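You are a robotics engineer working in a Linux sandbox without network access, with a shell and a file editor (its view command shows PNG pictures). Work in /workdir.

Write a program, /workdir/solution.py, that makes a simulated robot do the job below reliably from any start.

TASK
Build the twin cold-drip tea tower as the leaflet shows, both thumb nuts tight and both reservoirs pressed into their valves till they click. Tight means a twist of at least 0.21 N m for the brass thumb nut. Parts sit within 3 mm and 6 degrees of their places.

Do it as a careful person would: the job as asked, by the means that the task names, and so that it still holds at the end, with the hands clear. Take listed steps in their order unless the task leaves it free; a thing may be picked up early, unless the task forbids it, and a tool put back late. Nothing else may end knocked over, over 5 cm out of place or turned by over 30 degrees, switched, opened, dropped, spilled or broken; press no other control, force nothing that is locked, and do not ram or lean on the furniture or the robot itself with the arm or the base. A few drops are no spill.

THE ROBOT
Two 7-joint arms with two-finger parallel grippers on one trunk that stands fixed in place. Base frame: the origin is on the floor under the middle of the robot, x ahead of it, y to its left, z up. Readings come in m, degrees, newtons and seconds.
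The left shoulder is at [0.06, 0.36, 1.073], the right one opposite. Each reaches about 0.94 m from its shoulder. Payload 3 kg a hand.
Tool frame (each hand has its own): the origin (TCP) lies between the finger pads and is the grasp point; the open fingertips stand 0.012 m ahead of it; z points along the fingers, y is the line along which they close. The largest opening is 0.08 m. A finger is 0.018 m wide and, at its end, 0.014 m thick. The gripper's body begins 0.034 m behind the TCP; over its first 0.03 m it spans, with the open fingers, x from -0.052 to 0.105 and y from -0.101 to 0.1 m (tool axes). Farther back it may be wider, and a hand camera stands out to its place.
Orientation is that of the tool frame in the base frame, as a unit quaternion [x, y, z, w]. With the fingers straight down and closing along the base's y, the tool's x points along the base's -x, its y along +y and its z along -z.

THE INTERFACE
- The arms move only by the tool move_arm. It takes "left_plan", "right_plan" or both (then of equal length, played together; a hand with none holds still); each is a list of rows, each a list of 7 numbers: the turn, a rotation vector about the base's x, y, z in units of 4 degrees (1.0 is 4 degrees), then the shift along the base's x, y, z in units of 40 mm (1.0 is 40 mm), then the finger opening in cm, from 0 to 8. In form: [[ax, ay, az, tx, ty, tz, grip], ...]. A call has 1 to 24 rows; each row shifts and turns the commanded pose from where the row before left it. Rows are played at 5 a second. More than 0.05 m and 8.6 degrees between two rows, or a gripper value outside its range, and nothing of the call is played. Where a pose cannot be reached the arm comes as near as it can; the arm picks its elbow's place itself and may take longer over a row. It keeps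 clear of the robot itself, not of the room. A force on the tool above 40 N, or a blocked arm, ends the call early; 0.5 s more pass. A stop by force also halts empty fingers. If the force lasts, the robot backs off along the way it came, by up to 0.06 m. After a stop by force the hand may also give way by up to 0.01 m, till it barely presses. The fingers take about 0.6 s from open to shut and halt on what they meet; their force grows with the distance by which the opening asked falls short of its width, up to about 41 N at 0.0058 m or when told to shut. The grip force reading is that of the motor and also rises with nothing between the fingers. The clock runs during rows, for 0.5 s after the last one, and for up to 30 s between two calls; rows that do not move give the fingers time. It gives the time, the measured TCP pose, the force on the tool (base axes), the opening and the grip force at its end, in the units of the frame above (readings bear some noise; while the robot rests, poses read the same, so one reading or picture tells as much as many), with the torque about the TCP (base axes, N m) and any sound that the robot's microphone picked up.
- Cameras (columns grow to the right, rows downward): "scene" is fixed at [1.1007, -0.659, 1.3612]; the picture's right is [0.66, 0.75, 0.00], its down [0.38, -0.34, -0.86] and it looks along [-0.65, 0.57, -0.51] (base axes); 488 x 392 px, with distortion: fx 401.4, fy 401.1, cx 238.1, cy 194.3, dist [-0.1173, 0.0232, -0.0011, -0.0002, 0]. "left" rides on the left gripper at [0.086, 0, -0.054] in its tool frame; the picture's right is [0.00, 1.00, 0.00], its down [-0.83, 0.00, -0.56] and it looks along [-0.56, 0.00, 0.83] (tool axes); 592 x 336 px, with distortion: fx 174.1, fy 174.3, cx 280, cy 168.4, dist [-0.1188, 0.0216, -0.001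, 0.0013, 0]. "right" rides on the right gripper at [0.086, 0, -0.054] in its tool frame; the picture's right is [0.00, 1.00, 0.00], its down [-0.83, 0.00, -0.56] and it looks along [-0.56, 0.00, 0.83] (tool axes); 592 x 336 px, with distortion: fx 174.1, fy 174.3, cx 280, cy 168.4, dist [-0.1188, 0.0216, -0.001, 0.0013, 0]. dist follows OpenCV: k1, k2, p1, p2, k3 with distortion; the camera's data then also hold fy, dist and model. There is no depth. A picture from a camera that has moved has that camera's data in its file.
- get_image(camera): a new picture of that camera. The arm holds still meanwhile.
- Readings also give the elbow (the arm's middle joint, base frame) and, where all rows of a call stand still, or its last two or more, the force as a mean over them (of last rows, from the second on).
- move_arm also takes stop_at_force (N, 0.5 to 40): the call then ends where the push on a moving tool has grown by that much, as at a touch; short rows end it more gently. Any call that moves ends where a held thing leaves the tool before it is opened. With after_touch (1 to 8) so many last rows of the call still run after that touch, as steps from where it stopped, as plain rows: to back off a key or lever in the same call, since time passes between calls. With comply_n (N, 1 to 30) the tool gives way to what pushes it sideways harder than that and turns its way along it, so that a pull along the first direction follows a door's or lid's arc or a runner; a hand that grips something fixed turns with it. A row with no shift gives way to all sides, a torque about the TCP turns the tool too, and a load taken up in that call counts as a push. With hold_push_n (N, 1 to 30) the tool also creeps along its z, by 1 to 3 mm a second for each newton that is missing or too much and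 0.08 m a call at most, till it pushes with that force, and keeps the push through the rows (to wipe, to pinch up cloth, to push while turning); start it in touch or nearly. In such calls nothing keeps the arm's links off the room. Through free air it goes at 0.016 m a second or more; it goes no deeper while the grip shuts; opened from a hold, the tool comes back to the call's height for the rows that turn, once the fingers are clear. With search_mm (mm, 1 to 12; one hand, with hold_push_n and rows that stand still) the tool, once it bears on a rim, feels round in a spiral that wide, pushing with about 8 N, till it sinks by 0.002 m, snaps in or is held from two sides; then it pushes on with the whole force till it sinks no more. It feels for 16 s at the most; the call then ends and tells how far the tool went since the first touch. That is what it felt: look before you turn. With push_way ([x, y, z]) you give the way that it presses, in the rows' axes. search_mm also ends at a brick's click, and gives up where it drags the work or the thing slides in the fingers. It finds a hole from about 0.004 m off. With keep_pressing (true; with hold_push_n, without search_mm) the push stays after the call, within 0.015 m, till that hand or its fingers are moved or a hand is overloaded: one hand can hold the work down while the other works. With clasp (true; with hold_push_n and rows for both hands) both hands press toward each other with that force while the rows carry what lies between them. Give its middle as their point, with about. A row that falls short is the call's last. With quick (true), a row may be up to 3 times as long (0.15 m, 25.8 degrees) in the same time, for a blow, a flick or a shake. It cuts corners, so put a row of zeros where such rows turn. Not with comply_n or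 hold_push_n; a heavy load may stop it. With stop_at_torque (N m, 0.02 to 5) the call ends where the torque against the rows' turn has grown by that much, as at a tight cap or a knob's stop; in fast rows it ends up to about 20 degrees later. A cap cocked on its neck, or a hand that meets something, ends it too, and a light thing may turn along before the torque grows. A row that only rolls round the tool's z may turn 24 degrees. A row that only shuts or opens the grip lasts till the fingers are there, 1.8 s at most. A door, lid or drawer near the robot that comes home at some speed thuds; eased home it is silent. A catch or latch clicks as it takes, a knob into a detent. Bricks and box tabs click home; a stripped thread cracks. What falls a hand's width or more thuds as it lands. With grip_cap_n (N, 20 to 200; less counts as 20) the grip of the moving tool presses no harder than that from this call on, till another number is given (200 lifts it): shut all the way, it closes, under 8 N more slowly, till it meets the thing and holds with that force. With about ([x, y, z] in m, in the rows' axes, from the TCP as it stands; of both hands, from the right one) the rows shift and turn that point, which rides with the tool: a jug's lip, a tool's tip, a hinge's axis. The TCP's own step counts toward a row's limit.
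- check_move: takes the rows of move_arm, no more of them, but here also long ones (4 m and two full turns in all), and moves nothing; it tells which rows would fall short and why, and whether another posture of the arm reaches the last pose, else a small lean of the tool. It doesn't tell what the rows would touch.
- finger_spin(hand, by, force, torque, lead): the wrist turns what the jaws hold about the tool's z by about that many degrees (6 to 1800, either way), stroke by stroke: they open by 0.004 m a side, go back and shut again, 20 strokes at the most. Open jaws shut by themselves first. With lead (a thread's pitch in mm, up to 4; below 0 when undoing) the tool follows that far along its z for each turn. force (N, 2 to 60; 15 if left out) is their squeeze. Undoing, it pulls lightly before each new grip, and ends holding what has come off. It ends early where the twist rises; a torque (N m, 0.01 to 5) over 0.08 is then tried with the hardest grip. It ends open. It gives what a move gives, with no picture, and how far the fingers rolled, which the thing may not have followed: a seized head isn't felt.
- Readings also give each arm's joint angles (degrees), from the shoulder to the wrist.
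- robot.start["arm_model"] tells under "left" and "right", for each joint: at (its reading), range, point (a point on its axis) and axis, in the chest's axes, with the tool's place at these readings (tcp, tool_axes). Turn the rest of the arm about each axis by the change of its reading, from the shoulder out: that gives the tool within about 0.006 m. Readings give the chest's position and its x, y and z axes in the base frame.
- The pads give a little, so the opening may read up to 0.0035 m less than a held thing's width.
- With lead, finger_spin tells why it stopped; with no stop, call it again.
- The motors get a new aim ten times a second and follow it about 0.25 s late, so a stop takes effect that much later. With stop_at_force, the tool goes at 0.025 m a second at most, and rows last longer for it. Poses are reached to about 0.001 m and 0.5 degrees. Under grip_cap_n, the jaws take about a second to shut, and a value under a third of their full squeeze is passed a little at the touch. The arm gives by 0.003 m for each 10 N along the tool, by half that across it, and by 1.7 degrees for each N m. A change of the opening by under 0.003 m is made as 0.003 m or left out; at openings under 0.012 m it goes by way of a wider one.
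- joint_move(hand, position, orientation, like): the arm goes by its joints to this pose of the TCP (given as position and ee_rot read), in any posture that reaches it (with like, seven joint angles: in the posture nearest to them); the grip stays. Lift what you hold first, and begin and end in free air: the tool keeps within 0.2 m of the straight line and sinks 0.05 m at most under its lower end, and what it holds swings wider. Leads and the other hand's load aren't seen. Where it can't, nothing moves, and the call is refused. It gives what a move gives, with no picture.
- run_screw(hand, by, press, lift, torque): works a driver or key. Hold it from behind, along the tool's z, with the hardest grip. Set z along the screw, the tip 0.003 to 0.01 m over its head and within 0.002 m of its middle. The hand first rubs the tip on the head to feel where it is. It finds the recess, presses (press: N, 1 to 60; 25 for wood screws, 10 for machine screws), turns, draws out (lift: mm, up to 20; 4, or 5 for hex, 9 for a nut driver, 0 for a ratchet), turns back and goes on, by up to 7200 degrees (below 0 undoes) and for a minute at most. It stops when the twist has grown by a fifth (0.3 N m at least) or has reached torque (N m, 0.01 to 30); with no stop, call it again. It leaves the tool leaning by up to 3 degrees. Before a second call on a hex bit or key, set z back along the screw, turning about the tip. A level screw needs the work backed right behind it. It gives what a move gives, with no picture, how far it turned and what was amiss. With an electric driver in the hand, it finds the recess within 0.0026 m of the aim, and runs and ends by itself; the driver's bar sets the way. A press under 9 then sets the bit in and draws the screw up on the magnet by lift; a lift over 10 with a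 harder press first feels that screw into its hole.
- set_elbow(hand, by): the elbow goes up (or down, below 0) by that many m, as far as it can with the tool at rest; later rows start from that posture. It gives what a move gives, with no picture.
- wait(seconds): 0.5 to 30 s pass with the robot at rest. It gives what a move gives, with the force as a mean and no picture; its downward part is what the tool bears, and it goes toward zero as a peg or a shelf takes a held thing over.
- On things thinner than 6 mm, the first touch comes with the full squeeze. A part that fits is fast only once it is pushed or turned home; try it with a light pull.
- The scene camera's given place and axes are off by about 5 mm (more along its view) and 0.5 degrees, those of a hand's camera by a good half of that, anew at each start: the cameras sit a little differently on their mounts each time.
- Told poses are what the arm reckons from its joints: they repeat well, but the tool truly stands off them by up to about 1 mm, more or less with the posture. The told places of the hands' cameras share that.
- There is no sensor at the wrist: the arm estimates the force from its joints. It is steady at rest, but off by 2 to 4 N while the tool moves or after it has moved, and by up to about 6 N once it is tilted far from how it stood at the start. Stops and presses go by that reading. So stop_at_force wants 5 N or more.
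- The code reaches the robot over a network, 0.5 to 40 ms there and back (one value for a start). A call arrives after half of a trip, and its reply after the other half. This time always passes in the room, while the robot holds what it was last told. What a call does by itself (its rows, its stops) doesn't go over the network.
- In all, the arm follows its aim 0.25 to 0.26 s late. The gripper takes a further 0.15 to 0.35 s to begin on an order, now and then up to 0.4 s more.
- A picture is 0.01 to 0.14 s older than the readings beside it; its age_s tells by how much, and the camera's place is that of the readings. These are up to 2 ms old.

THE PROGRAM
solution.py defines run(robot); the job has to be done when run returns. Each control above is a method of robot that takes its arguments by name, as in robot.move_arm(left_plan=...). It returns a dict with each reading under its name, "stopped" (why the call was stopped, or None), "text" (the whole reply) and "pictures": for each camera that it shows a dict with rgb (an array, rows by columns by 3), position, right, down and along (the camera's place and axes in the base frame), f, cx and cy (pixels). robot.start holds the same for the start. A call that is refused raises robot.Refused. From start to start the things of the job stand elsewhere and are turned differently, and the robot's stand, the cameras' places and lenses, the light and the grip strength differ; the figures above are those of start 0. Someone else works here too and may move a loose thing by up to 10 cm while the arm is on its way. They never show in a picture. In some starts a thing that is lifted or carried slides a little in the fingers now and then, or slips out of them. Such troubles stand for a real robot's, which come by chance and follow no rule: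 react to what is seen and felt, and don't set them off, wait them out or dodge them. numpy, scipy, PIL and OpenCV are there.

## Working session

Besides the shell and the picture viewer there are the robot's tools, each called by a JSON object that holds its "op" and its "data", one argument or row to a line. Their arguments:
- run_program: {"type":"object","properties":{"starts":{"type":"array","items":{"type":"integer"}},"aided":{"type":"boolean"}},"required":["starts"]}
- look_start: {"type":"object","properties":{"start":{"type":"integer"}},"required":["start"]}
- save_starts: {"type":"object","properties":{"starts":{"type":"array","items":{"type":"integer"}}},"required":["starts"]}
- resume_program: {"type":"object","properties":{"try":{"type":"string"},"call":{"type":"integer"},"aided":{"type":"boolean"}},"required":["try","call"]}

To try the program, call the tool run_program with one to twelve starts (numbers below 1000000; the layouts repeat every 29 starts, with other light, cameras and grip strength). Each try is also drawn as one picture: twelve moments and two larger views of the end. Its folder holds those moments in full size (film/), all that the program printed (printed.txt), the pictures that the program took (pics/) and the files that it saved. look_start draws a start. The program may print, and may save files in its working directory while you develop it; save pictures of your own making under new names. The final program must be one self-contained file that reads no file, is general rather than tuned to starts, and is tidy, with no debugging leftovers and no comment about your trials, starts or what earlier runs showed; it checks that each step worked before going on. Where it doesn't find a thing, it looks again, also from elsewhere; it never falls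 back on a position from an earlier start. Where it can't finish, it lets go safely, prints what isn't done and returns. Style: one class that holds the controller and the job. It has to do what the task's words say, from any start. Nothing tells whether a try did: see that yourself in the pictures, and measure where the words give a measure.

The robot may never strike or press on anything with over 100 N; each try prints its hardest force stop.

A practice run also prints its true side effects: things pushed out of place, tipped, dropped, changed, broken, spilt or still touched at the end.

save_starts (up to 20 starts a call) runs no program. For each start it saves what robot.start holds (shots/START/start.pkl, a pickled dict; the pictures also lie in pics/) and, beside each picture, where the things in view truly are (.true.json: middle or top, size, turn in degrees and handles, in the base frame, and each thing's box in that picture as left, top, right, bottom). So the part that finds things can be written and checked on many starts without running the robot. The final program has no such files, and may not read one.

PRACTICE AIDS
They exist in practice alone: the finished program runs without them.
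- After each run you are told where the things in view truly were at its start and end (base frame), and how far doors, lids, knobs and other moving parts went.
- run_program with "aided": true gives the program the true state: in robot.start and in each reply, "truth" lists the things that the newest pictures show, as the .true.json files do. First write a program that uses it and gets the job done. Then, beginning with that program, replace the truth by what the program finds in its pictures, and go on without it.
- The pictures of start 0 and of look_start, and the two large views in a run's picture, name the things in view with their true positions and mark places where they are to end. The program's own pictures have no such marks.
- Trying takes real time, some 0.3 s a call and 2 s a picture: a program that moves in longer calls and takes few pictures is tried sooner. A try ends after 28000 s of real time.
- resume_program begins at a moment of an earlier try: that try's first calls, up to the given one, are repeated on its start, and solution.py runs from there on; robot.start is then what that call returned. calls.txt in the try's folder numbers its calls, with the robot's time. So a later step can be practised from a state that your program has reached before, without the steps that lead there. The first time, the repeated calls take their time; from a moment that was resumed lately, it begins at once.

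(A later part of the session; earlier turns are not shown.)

```bash
cd /workdir; cat src/d_job.py | head -330
```

```text
    # ------------------------------------------------------------------ surveying

    def sweep(self):
        """Pictures of the whole table from both hands; each new sweep looks from a little elsewhere."""
        for arm in self.arms.values():
            if self.sweeps:
                self.park(arm)
        ahead, apart = ((0.0, 0.165), (0.04, 0.19), (-0.02, 0.15))[self.sweeps % 3]
        self.sweeps += 1
        views = []
        for x, tilt in ((0.37, 24), (0.44, 0), (0.55, 0), (0.66, 0), (0.77, 0)):
            plans, angles = {}, np.array([0.0, tilt, 0.0])
            for hand, arm in self.arms.items():
                arm.opening, arm.parked = 0.08, False
                place = (x + ahead, apart * arm.side - 0.005, max(1.06, self.travel_height(arm, angles)))
                plans[hand] = self.rows(arm, self.within_reach(arm, place, angles), angles)
            if self.play(plans, 3):
                raise Setback(f"looking round ended early ({self.reading['stopped']})")
            views += [self.look(arm) for arm in self.arms.values()]
        return views

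    def calibrate(self, views):
        """Finds the tower's base, and from views all round it, how each camera really sits on its hand."""
        model = KINDS["base"]
        self.tower = self.candidates(KINDS["base"], views, 1)[0][1]
        for hand, arm in self.arms.items():
            own = [view for view in views if view.hand == hand]
            arm.mount = Record(p=CAMERA_PLACE.copy(), R=CAMERA_AXES.copy())
            for yaw, tilt, back in ((45, -15, 0.05), (90, 0, 0.04), (135, 25, -0.09), (180, 0, 0.09)):
                yaw = -arm.side * yaw
                place = np.r_[self.tower.p[:2], 1.08] - back * placed(UP, yaw).R[:, 0]
                self.travel(arm, place, np.array([yaw, tilt, 0.0]))
                own.append(self.look(arm))
            pose = self.fit(model.outline[:4], own, self.tower, [0.02, 0.02, 0.0005, 0.05, 0.05, 5],
                            search=shifts(0.012, 0.012, 0, 0.002), calibrate=[0.002] * 3 + [0.2] * 3)
            pose = self.fit(model.outline, own, pose, [0.02, 0.02, 0.0007, 0.1, 0.1, 5],
                            calibrate=[0.003] * 3 + [0.35] * 3)
            if pose.quality < 0.55:
                raise Setback("the tower's base was not found")
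            self.tower = placed([*pose.p[:2], BASE_TOP], heading(pose))

    def locate(self, kind, views, guess, reach, solids=()):
        """Fits a part that stands or lies near guess."""
        search, spread = shifts(reach, reach, 0, 0.001), [0.01, 0.01, 0.001, 0.1, 0.1, 0.1]
        if kind == "shelf":
            search = np.vstack([shifts(reach, reach, 0, 0.002) + np.eye(6)[2] * (top - guess.p[2])
                                for top in (KINDS[kind].top, TABLE + KINDS[kind].solids[0][2])])
            spread = [0.01, 0.01, 0.01, 0.3, 0.3, 3]
        elif fallen(guess):
            lever = guess.R[:, 2] * KINDS[kind].solids[-1][2] / 2
            search = shifts(reach, reach, 0, 0.002, np.outer([-5, 0, 5], UP), lever)
            spread = [0.01, 0.01, 0.002, 2, 2, 8]
        return self.fit(outline_of(kind, guess), views, guess, spread, solids, search)

    def nearest_views(self, views, point, count):
        showing = [view for view in views
                   if self.sample(view.free, self.project(view, point[None]), cv2.INTER_NEAREST).all()]
        return sorted(showing, key=lambda view: np.linalg.norm(
            self.camera(view).p - 0.08 * view.R[:, 0] - point))[:count]

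    def survey(self):
        """Finds the tower and all parts that are still to be fitted."""
        views = self.sweep()
        if self.leaflet is None:
            self.calibrate(views)
            guess = self.candidates(KINDS["leaflet"], views, 1)[0][1]
            self.leaflet = self.fit(KINDS["leaflet"].outline, views, guess, [0.05, 0.01, 0.001, 0.5, 0.1, 3],
                                    search=shifts(0.02, 0.01, 0, 0.002))
        else:
            self.find_tower(views, [pose for _, pose in self.candidates(KINDS["base"], views, 3)])
        for view in views:
            self.hide_tower(view)
        for seat in self.seats:
            seat.filled &= not seat.doubted
        known, self.loose = self.loose, []
        for kind in dict.fromkeys(seat.kind for seat in reversed(self.seats) if not seat.filled):
            self.loose += self.find_parts(kind, views, [part.pose for part in known if part.kind == kind])
        for part in sorted(self.loose, key=lambda part: part.quality):
            if part.kind in FALLEN and part.quality < PLAIN and known:
                self.find_fallen(part, views)
            part.detours = sum(other.detours for other in known if np.linalg.norm(other.pose.p - part.pose.p) < 0.01)
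        for seat in self.seats:
            if seat.doubted:
                self.settle_doubt(seat)
        if self.work_area is None:
            corners = [part.pose.p[:2] + (x, 0) for part in self.loose for x in (0, 0.2)]
            self.work_area = cv2.convexHull(np.float32(corners))
            self.note_holders()

    def settle_doubt(self, seat):
        """A part that was not seen in its seat counts as fitted unless it clearly shows on the table."""
        weakest = min((part for part in self.loose if part.kind == seat.kind), key=lambda part: part.quality)
        seat.doubted, seat.filled = False, bool(weakest.quality < 0.55)
        if seat.filled:
            self.loose = [part for part in self.loose if part is not weakest]
        else:
            seat.askew = None

    def hide_tower(self, view):
        """Leaves the parts already on the tower out of a picture."""
        around = np.arange(16) * np.pi / 8
        for seat in (seat for seat in self.seats if seat.filled):
            for x, y, c, s, hx, hy, radius, *heights, _ in self.solids_of(seat.kind, self.seat_pose(seat)):
                rim = np.sign(np.cos(around + 0.1)) * hx + 1j * np.sign(np.sin(around + 0.1)) * hy
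                rim = x + 1j * y + (c + 1j * s) * (rim + radius * np.exp(1j * around))
                points = np.vstack([np.c_[rim.real, rim.imag, np.full(16, z)] for z in heights])
                cv2.fillConvexPoly(view.free, cv2.convexHull(np.round(self.project(view, points)).astype(np.int32)), 0)

    def explained(self):
        """The places that the tower, the leaflet and the parts plainly seen take up."""
        return [column(self.tower.p, 1, 0, (0.135, 0.055), heading(self.tower)),
                column(self.leaflet.p + self.leaflet.R[:, 1] * 0.2, 1, 0, (1, 0.2), heading(self.leaflet))
                ] + self.loose_solids(*(part for part in self.loose if part.quality < PLAIN and not fallen(part.pose)))

    def sighting(self, kind, views, guess, reach):
        """A part fitted near guess; it counts for less where the fingers have sought it in vain."""
        pose = self.locate(kind, self.nearest_views(views, guess.p, 4), guess, reach)
        misses = sum(name == kind and np.linalg.norm(place - pose.p) < 0.01 for name, place in self.misses)
        return Record(kind=kind, pose=settled(pose), quality=pose.quality * 0.75 ** misses, detours=0, weighed=-1)

    def find_parts(self, kind, views, known):
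        """As many upright parts of this kind as are still needed: those that fit best in colour and outline."""
        guesses = self.candidates(KINDS[kind], views, 6, self.explained(), [pose for pose in known if not fallen(pose)])
        found, parts = [(colour, self.sighting(kind, views, guess, 0.008)) for colour, guess in guesses], []
        for _, part in sorted(found, key=lambda pair: -pair[0] * pair[1].quality ** 3):
            if all(np.hypot(*(part.pose.p - other.pose.p)[:2]) > 0.015 for other in parts):
                parts.append(part)
        return parts[:sum(seat.kind == kind and not seat.filled for seat in self.seats)]

    def find_fallen(self, part, views):
        """Gives a faintly seen part a new pose where one of its kind is better seen lying on its side."""
        (lean, height, colours), solids = FALLEN[part.kind], KINDS[part.kind].solids
        radius, top, bottom = max(solids)
        depth, half, beyond = (top + bottom) / 2, max(0.45 * (bottom - top), 0.003), solids[-1][2] * 0.8
        model = Record(top=TABLE + height - depth * np.cos(np.radians(lean)), yaws=range(0, 180, 10), room=(0.0, 0.015),
                       probes=[strip(colours, 0, -half, half, -0.7 * radius, 0.7 * radius),
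                               disc(colours, 0, beyond, beyond + 0.003, False)])
        near, right = self.work_area.min((0, 1)) - 1.04
        off_table, found = [column((near, 0), 1, 0, (1, 1)), column((0.5, right), 1, 0, (1, 1))], []
        for _, middle in self.candidates(model, views, 6, self.explained() + self.holders + off_table):
            for yaw in range(0, 360, 180 if half > 2 * radius else 15):
                guess = placed(middle.p, heading(middle) + yaw, lean)
                guess.p += depth * guess.R[:, 2]
                found.append(self.sighting(part.kind, views, guess, 0.008))
        best = max(found, key=lambda other: other.quality ** 2 * self.colour_along(other, views, colours))
        if best.quality > max(1.4 * part.quality, 0.42):
            part.pose, part.quality = best.pose, best.quality

    def colour_along(self, part, views, colours):
        """The share of a fallen part's axis that shows these colours."""
        depths = np.linspace(0.003, KINDS[part.kind].solids[-1][2] - 0.003, 20)
        axis, views = part.pose.p - np.outer(depths, part.pose.R[:, 2]), self.nearest_views(views, part.pose.p, 3)
        return sum(self.sample(np.float32(self.colour_shares(view)[name]), self.project(view, axis)).mean()
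                   for view in views for name in colours.split()) / 3

    def note_holders(self):
        """Notes the blocks in which the valves and brew glasses stand, the reservoirs' rings and the shelves' rests."""
        places = {kind: [part.pose.p for part in self.loose if part.kind == kind] for kind in KINDS}
        self.holes = [Record(p=place - KINDS[kind].solids[0][2] * UP, radius=KINDS[kind].solids[1][0])
                      for kind in IN_HOLDERS for place in places[kind]]
        self.holders = [column(place, 0.757, 0.031) for place in places["reservoir"]]
        self.holders += [column(part.pose.p, 0.752, 0, (0.09, 0.05), heading(part.pose))
                         for part in self.loose if part.kind == "shelf" and on_rests(part)]
        for glass in places["brew glass"]:
            valve = min(places["valve"], key=lambda place: abs(np.hypot(*(place - glass)[:2]) - 0.09))
            yaw = np.degrees(np.arctan2(*(valve - glass)[1::-1]))
            self.holders.append(column((valve + glass) / 2, 0.777, 0, (0.0725, 0.025), yaw))

    # ------------------------------------------------------------------ taking and setting down

    def feel(self, arm, rows, force):
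        """Plays the rows under a force guard; tells whether a touch ended them early."""
        stopped = self.play({arm.hand: rows}, stop_at_force=force)
        if stopped and "force on the tool" not in stopped:
            self.check(arm, stopped)
        return bool(stopped)

    def lower(self, arm, height, step, force=6):
        """Goes straight down (or up) to this height; tells whether a touch ended the move early."""
        return self.feel(arm, self.rows(arm, [*arm.p[:2], height], step=step), force)

    def is_there(self, part, view, solids):
        """False where the picture shows the part's place well, and the part is not in it."""
        pose = self.fit(outline_of(part.kind, part.pose), [view], part.pose, [0.001] * 3 + [0.1, 0.1, 0.3], solids)
        return pose.shown < 25 or pose.quality > 0.3

    def approach(self, plan, solids):
        """Looks at the part from close by and brings the open fingers down around it."""
        arm, part, views = plan.arm, plan.part, []
        yaw, first = plan.take_yaw, heading(part.pose)
        arm.opening = plan.grasp.opening
        position, angles = self.tool_pose(part.kind, part.pose, plan.grasp, yaw, True)
        for lift, reach in ((0.14, 0.01), (0.04, 0.004)):
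            place = self.within_reach(arm, position + lift * UP, angles)
            (self.descend if views else self.travel)(arm, place, angles)
            views.append(self.look(arm))
            pose = self.locate(part.kind, views, part.pose, reach, solids)
            found = Record(kind=part.kind, pose=settled(pose))
            if pose.quality < 0.3 or not self.is_there(found, views[-1], solids):
                self.misses.append((part.kind, part.pose.p))
                raise Setback(f"the {part.kind} is not where it was")
            part.pose = found.pose
            turned = (heading(part.pose) - first + 180) % 360 - 180
            position, angles = self.tool_pose(part.kind, part.pose, plan.grasp, yaw + turned, True)
        self.go(arm, position + 0.03 * UP, angles)
        if self.lower(arm, position[2], 0.005) and arm.p[2] > position[2] + 0.003:
            self.check(arm, f"it met something on its way to the {part.kind}")
        if not (self.is_there(part, self.look(arm), solids) or fallen(part.pose)):
            raise Setback(f"the {part.kind} is not between the fingers")

    def take(self, plan):
        """Grips a loose part and lifts it clear of its place."""
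        self.grip(plan, self.tower_solids() + self.loose_solids(plan.part))
        self.lift(plan.arm, 0.035)

    def grip(self, plan, solids):
        """Closes the fingers on the part and notes how it sits between them."""
        arm, part = plan.arm, plan.part
        self.approach(plan, solids)
        width = self.set_fingers(arm, 0)
        if abs(width - KINDS[part.kind].width) > 0.004:
            self.set_fingers(arm, plan.grasp.opening)
            self.misses.append((part.kind, part.pose.p))
            raise Setback(f"the fingers closed on {width * 1000:.0f} mm instead of a {part.kind}")
        arm.held = self.measure_grip(arm, part, self.look(arm), plan.take_yaw)
        self.loose = [other for other in self.loose if other is not part]

    def measure_grip(self, arm, part, view, yaw):
        """The part's pose in the tool's frame, and its imprint in the hand's camera."""
        axes = placed(UP, arm.angles[0], lean_toward(part.pose, arm.angles[0])).R
        grip = Record(p=(part.pose.p - view.p) @ view.R * (1, 0, 1), R=view.R.T @ axes)
        outline = outline_of(part.kind, part.pose)
        unsteady = part.kind == "shelf" or fallen(part.pose)
        spread = [0.002, 0.002, 0.002, 2, 1, 1] if unsteady else [0.0007, 0.001, 0.0005, 0.2, 0.2, 0.2]
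        grip = self.fit(outline, [self.in_tool(view)], grip, spread)
        return Record(kind=part.kind, part=part, yaw=yaw, grip=grip,
                      imprint=self.imprint(self.in_tool(view), outline, grip))

    def lift(self, arm, height):
        if self.lower(arm, arm.p[2] + height, 0.005, 15):
            raise Setback(f"the {arm.held.kind} is stuck in its place")
        self.check_hold(arm)

    @staticmethod
    def in_tool(view):
        """The same picture, with the tool's frame for the room's."""
        return Record(**{**vars(view), "p": np.zeros(3), "R": np.eye(3), "load": []})

    def check_hold(self, arm):
        part = arm.held.part
        if abs(self.reading[arm.hand + "_grip_width"] - KINDS[part.kind].width) > 0.004:
            arm.held = None
            self.loose.append(part)
            raise Setback(f"the {part.kind} slipped out of the fingers")

    def check_grip(self, arm, view):
        """Makes sure that the part is still held, and follows it where it has slid between the fingers."""
        self.check_hold(arm)
        held, views = arm.held, [self.in_tool(view)]
        if held.kind == "shelf":
            held.grip = self.follow_shelf(held.grip, views)
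        else:
            still = self.fit(held.imprint, views, held.grip, [1e-4] * 3 + [0.05] * 3)
            slid = self.fit(held.imprint, views, held.grip, [0.005, 0.0002, 0.005, 0.1, 8, 0.1], (),
                            shifts(0.006, 0, 0.01, 0.001, np.outer(range(-14, 15), (0, 1, 0))))
            doubt = max(1.0, np.linalg.norm(slid.p - held.grip.p) / 0.007)
            if slid.support > 1.15 * doubt * still.support + 3:
                held.grip = slid
        view.load = self.solids_of(held.kind, carried(view, held.grip))

    def follow_shelf(self, grip, views):
        """How a shelf now sits in the fingers: it may have swung about them, or settled square to their pads."""
        outline, spread = KINDS["shelf"].outline, [0.005, 0.002, 0.005, 2, 8, 1]
        squaring = turn(np.cross(grip.R[:, 1], (0, 1, 0)))
        fits = [self.fit(outline, views, grip, [1e-4] * 3 + [0.05] * 3), self.fit(outline, views, grip, spread)]
        for guess in (grip, Record(p=squaring @ grip.p * (1, 0, 1), R=squaring @ grip.R)):
            for middle in range(-24, 25, 12):
                swung = turn([0, np.radians(middle), 0])
                start = Record(p=swung @ guess.p, R=swung @ guess.R)
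                search = shifts(0.006, 0, 0.01, 0.002, np.outer(range(-6, 7), (0, 1, 0)), start.p)
                fits.append(self.fit(outline, views, start, spread, (), search))
        return max(fits, key=lambda pose: pose.support * pose.quality ** 2
                   * np.exp(-Rotation.from_matrix(pose.R @ grip.R.T).magnitude()))

    @staticmethod
    def holding_pose(arm, goal, yaw, lift=0.0):
        """The tool's pose that brings the held part to goal, or lift above it, at about this yaw."""
        grip = arm.held.grip
        level = angles_of(placed(UP, 0, lean_toward(goal, yaw)).R @ grip.R.T, 0)
        angles = np.array([yaw, *level[1:]])
        if arm.held.kind == "shelf" or fallen(goal):
            angles[0] += (heading(goal) + level[0] - yaw + 90) % 180 - 90
        return goal.p + UP * lift - attitude(angles) @ grip.p, angles

    def thread(self, arm, goal, yaw, ledge):
        """Works a shelf past a ledge on both rods by small circles and swings as it sinks."""
        thickness = KINDS["shelf"].solids[0][2]
        above = ledge + thickness + 0.0015 - goal.p[2]
        for radius in (0.0013, 0.0018, 0.001, 0.0024, 0.0015):
            self.feel(arm, self.rows(arm, *self.holding_pose(arm, goal, yaw, above), step=0.002), 12)
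            rows = []
            for k in range(1, 25):
                along, aside = radius * (k < 24) * np.array([np.cos(k * np.pi / 4), np.sin(k * np.pi / 4)])
                swing = aside * (8 < k <= 16)
                pose = placed(goal.p + goal.R @ (along, aside - swing, 0), heading(goal) + np.degrees(swing / ROD_X))
                rows += self.rows(arm, *self.holding_pose(arm, pose, yaw, above - 0.0075 * k / 24))
            self.feel(arm, rows, 11)
            view = self.look(arm)
            self.check_grip(arm, view)
            shelf = carried(view, arm.held.grip)
            if shelf.p[2] - thickness + ROD_X * abs(shelf.R[2, 0]) < ledge - 0.0025:
                self.feel(arm, self.rows(arm, *self.holding_pose(arm, goal, yaw, shelf.p[2] - goal.p[2])), 12)
                return
        raise Setback("the shelf does not pass onto the rods")

    def insert(self, arm, goal, yaw, entry):
        """Lowers the held part until it rests at goal; where it bears on a rim, it feels for the hole.

        entry is the rim's height above goal. Returns goal as the feeling has corrected it.
        """
        kind, margin = arm.held.kind, 0.0035
        for _ in range(5):
            home = self.holding_pose(arm, goal, yaw)[0][2]
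            touched = self.lower(arm, max(arm.p[2] - 0.024, home - 0.012), 0.001)
            if not touched and arm.p[2] > home + 0.016:
                touched = self.lower(arm, home + 0.006, 0.004, 8)
            touched = touched or self.lower(arm, home - 0.012, 0.001)
            self.check_hold(arm)
            if not touched:
                raise Setback(f"the {kind} found nothing to rest on")
```

```bash
cd /workdir; cat src/d_job.py | tail -n +331
```

```text
            if arm.p[2] < home + margin:
                return goal
            before, margin = carried(self.look(arm), arm.held.grip), np.clip(0.4 * entry, margin, 0.01)
            self.play({arm.hand: []}, 2, hold_push_n=7, search_mm=3, push_way=[0, 0, -1])
            view = self.look(arm)
            self.check_grip(arm, view)
            after = carried(view, arm.held.grip)
            if after.p[2] < before.p[2] - 0.0025 and not fallen(goal):
                foot = after.p - after.R[:, 2] * KINDS[kind].solids[-1][2]
                goal = placed([*foot[:2], goal.p[2]], heading(goal))
            position, angles = self.holding_pose(arm, goal, yaw)
            self.go(arm, [*position[:2], arm.p[2] + 0.001], angles)
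        raise Setback(f"the {kind} does not go in")

    def release(self, arm, width):
        arm.held = None
        self.set_fingers(arm, width + 0.01)
        self.go(arm, arm.p + 0.03 * UP, step=0.01)

    def set_down(self, arm, spot, yaw):
        """Sets the held part down on the table or into a holder."""
        part, solids = arm.held.part, KINDS[arm.held.kind].solids
        neck = solids[-1][2] - solids[0][2] if part.kind in IN_HOLDERS and not fallen(spot) else 0.0
        self.travel(arm, *self.holding_pose(arm, spot, yaw, neck + 0.025))
        self.check_grip(arm, self.look(arm))
        self.go(arm, *self.holding_pose(arm, spot, yaw, neck + 0.006), step=0.01, rest=2)
        part.pose = self.insert(arm, spot, yaw, neck)
        self.loose.append(part)
        self.release(arm, KINDS[part.kind].width)

    def drag(self, plan):
        """Dips the fingertips into a shelf's two holes and draws it along the table."""
        arm, part, way = plan.arm, plan.part, plan.spot.p - plan.part.pose.p
        self.approach(plan, self.tower_solids() + self.loose_solids(part))
        start = arm.p
        self.feel(arm, self.rows(arm, start + way, step=0.005), 12)
        part.pose.p += arm.p - start
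        self.go(arm, arm.p + 0.03 * UP, step=0.01)

    # ------------------------------------------------------------------ fitting parts

    def find_tower(self, views, guesses=()):
        """Finds the tower near its last place, or else near one of the guesses."""
        outline = list(KINDS["base"].outline)
        for seat in self.seats:
            if seat.filled:
                top = KINDS[seat.kind].outline[:4 if seat.kind == "shelf" else 1]
                outline += moved(top, seat.x, seat.top - BASE_TOP)
        last, fits = self.tower, []
        for self.tower in (last, *guesses):
            fits.append(self.fit(outline, views, self.tower, [0.01, 0.01, 0.0007, 0.05, 0.05, 2],
                                 self.tower_solids(), shifts(0.008, 0.008, 0, 0.001)))
        self.tower, pose = last, max(fits, key=lambda fit: fit.quality)
        if pose.quality < 0.35:
            raise Setback("the tower is not where it was")
        self.tower = placed([*pose.p[:2], BASE_TOP], heading(pose))

    def aim(self, seat, views):
        """Where the part will come to rest, measured on the very part or rod that is to guide it."""
        goal, under = self.seat_pose(seat), None
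        if seat.guide == "base":
            return goal
        if seat.guide in ("rod", "rods"):
            places = (0.0,) if seat.guide == "rod" else (-ROD_X, ROD_X)
            outline = [element for x in places
                       for element in (flanks(-0.06, -0.002, 0.0039, x), ring(0, 0.003, x, "far"))]
            guess = placed([*goal.p[:2], ROD_TOP], heading(goal))
        else:
            under = [other for other in self.seats
                     if other.filled and other.kind == seat.guide and other.x in (0, seat.x)][-1]
            outline, guess = KINDS[under.kind].outline, self.seat_pose(under)
        lengthy = seat.guide in ("rods", "shelf")
        pose = self.fit(outline, views, guess, [0.002, 0.002, 0.001, 0.1, 0.1, 0.5 if lengthy else 0.01],
                        self.tower_solids([under]))
        offset = (goal.p - guess.p) @ guess.R
        return placed([*(pose.p + pose.R @ (offset * (1, 1, 0)))[:2], seat.top + seat.short], heading(pose))

    def view_seat(self, arm, seat, angles):
        """Pictures of the seat from places where the held part does not hide it."""
        goal, views = self.seat_pose(seat), []
        height, eye = self.travel_height(arm, angles), attitude(angles) @ CAMERA_PLACE
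        drop = height + eye[2] - seat.top + KINDS[seat.kind].solids[-1][2]
        back = 0.02 + drop * np.tan(np.radians(max(0, -angles[1])))
        spots = {"rod": [(0, 0.05), (0, -0.05)],
                 "rods": [(-ROD_X, 0.08), (ROD_X, 0.08), (ROD_X, -0.08), (-ROD_X, -0.08)]}.get(seat.guide, [(0, 0)])
        for along, aside in spots:
            place = goal.p + placed(UP, angles[0]).R @ [along - back - abs(aside) / 3, aside, 0] - eye
            self.travel(arm, self.within_reach(arm, [*place[:2], height], angles), angles)
            views.append(self.look(arm))
            if arm.held:
                self.check_grip(arm, views[-1])
        return views

    def fit_in(self, arm, seat, yaw):
        """Carries the held part to its seat, lowers it home, lets go and looks how it sits."""
        views = self.view_seat(arm, seat, self.holding_pose(arm, self.seat_pose(seat), yaw)[1])
        self.find_tower(views)
        goal, above = self.aim(seat, views), seat.entry - seat.short
        self.travel(arm, *self.holding_pose(arm, goal, yaw, above + 0.025))
        for lift in (0.006, 0.003):
            views.append(self.look(arm))
            self.check_grip(arm, views[-1])
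            goal = self.aim(seat, views)
            self.go(arm, *self.holding_pose(arm, goal, yaw, above + lift), step=0.01, rest=3)
        if seat.kind == "shelf":
            for ledge in (ROD_TOP, ROD_STEP):
                self.thread(arm, goal, yaw, ledge)
        self.heard = []
        goal = self.insert(arm, goal, yaw, above)
        arm.held, seat.filled, seat.askew, seat.doubted = None, True, None, False
        if seat.kind == "reservoir":
            self.press(arm, seat)
        self.release(arm, KINDS[seat.kind].width)
        self.go(arm, arm.p + 0.03 * UP, rest=3)
        self.inspect(arm, seat, goal)

    def inspect(self, arm, seat, goal):
        """Looks at the part just fitted, and notes it where it stands beside its seat or is not to be seen."""
        outline, views = KINDS[seat.kind].outline, [self.look(arm)]
        spread = [0.001, 0.001, 0.001, 0.1, 0.1, 1 if seat.kind == "shelf" else 0.1]
        seated = self.fit(outline, views, goal, spread, self.tower_solids([seat]))
        if seated.quality > 0.45 and abs(seated.p[2] - goal.p[2]) < 0.003:
            return
        views += self.view_seat(arm, seat, arm.angles)
        self.find_tower(views)
        goal, solids = self.seat_pose(seat), self.tower_solids([seat])
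        goal.p[2] += seat.short
        seated = self.fit(outline, views, goal, spread, solids)
        pose = self.fit(outline, views, goal, [0.01] * 3 + spread[3:], solids, shifts(0.01, 0.01, 0.01, 0.002))
        if pose.quality > max(0.55, 1.6 * seated.quality) and np.linalg.norm(pose.p - goal.p) > 0.004:
            seat.askew = placed(pose.p, heading(pose))
        elif seated.quality < 0.2:
            seat.doubted = True
            raise Setback(f"the {seat.kind} is not to be seen in its seat")

    def plan_regrip(self, seat, pose, grasps=None):
        """A plan to grip the part that was put into this seat and has this pose, and what else is on the tower."""
        seat.filled, part = False, Record(kind=seat.kind, pose=pose, detours=0, weighed=-1)
        plan = self.plan([part], [self.seat_pose(seat)], grasps=grasps and self.grasps(part, False)[:grasps])
        solids, seat.filled = self.tower_solids(), True
        if plan.gap < 0:
            raise Setback(f"the {seat.kind} on the tower cannot be reached")
        return plan, solids

    def refit(self, seat):
        """Lifts a part that stands beside its seat and fits it again."""
        plan, solids = self.plan_regrip(seat, seat.askew)
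        self.grip(plan, solids)
        seat.filled, seat.doubted = False, True
        self.lift(plan.arm, seat.entry + 0.01)
        self.fit_in(plan.arm, seat, plan.put_yaw)

    def press(self, arm, seat):
        """Presses a reservoir into its valve until the click is heard."""
        for force in (30, 36):
            if not seat.fast:
                self.lower(arm, arm.p[2] - 0.02, 0.001, force)
                seat.fast = any("snap" in sound or "click" in sound for sound in self.heard)

    def nudge(self, arm):
        """Turns the hand a little the way that tightens, and returns the twist then felt."""
        self.go(arm, angles=arm.angles - (0.8, 0, 0), rest=1)
        return self.reading[arm.hand + "_moment"][2]

    def twist_borne(self, arm, yaw):
        """Grips the nut by the flats that the open fingers face, twists it on, and returns the twist that it bears.

        The wrist first unwinds by half turns to near this yaw.
        """
        flats = yaw + (arm.angles[0] - yaw + 90) % 180 - 90
        self.set_fingers(arm, KINDS["nut"].width + 0.02)
        self.go(arm, angles=(flats + 6, 0, 0))
        idle, twists, most = np.mean([self.nudge(arm) for _ in range(5)]), [], 0.0
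        self.set_fingers(arm, 0)
        while len(twists) < 12 and most < TWIST:
            twists.append(self.nudge(arm) - idle)
            most = max(most, sum(twists[-2:]) / 2)
        self.set_fingers(arm, KINDS["nut"].width + 0.01)
        return most

    def tighten(self, arm, seat):
        """Runs the nut between the fingers down its thread until it is tight."""
        yaw = arm.angles[0]
        for _ in range(5):
            height = arm.p[2]
            self.note(self.robot.finger_spin(hand=arm.hand, by=1800, force=25, torque=TWIST, lead=PITCH))
            stopped, arm.opening = self.reading["stopped"], self.reading[arm.hand + "_grip_width"]
            self.resync(arm)
            self.look(arm)
            seat.short = max(0.0, seat.short - height + arm.p[2])
            if stopped and "twist" not in stopped:
                raise Setback(f"turning the nut ended early ({stopped})")
            if stopped or height - arm.p[2] < 0.001:
                seat.fast = self.twist_borne(arm, yaw) > LEAST_TWIST
            if seat.fast or arm.p[2] < seat.top - 0.004:
                return

    def fasten(self, seat):
        """Grips a nut from straight above and tightens it, or grips a reservoir again and presses it home."""
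        pose = self.seat_pose(seat)
        pose.p[2] += seat.short
        plan, solids = self.plan_regrip(seat, pose, 1)
        self.approach(plan, solids)
        if seat.kind == "nut":
            self.tighten(plan.arm, seat)
        else:
            self.set_fingers(plan.arm, 0)
            self.press(plan.arm, seat)
        self.release(plan.arm, KINDS[seat.kind].width)

    # ------------------------------------------------------------------ the job

    def next_move(self):
        """Does the next thing that the leaflet asks for. Returns False when nothing is left to do."""
        for seat in self.seats:
            if seat.filled and (seat.askew or not seat.fast) and seat.tries < 3:
                seat.tries += 1
                (self.refit if seat.askew else self.fasten)(seat)
                return True
        seats = self.open_seats()
        if not seats:
            return False
        plan = self.next_plan(seats)
        if plan.dragged:
            plan.part.detours += 1
            self.drag(plan)
        elif plan.spot:
            self.take(plan)
            plan.part.detours += 1
            self.set_down(plan.arm, plan.spot, plan.put_yaw)
        else:
            self.take(plan)
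            self.fit_in(plan.arm, seats[plan.goal], plan.put_yaw)
        return True

    def free_hands(self):
        """Puts a held part back where it came from, or at least down on something, and lifts both hands clear."""
        for arm in self.arms.values():
            if arm.held:
                try:
                    self.lower(arm, arm.p[2] + 0.03, 0.005, 15)
                    self.check_hold(arm)
                    self.set_down(arm, arm.held.part.pose, arm.held.yaw)
                except Setback as setback:
                    print(f"While putting it back: {setback}.")
            arm.held = None
            width = self.set_fingers(arm, 0) if arm.opening == 0 else 0.0
            if width > 0.002:
                self.lower(arm, TABLE + 0.014, 0.003)
                self.release(arm, width)
            self.rise(arm, self.travel_height(arm, arm.angles))

    def build(self):
        faults = (Setback, self.robot.Refused, ValueError, cv2.error)
        setbacks, surveyed, working = [], False, True
        while working:
            try:
                if not surveyed:
                    self.free_hands()
                    self.survey()
                    surveyed = True
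                working = self.next_move()
            except faults as setback:
                print(f"Setback: {setback}.")
                setbacks.append(sum(seat.filled for seat in self.seats))
                surveyed, working = False, setbacks.count(setbacks[-1]) < MAX_SETBACKS
                for arm in self.arms.values():
                    self.resync(arm)
        try:
            self.free_hands()
            for arm in self.arms.values():
                self.park(arm)
        except faults as setback:
            print(f"The arms are not parked: {setback}.")
        undone = [f"a {seat.kind} is not {'home' if seat.filled else 'fitted'}"
                  for seat in self.seats if seat.askew or not (seat.filled and seat.fast)]
        print(f"Not done: {'; '.join(undone)}." if undone else "The tower is built.")
```

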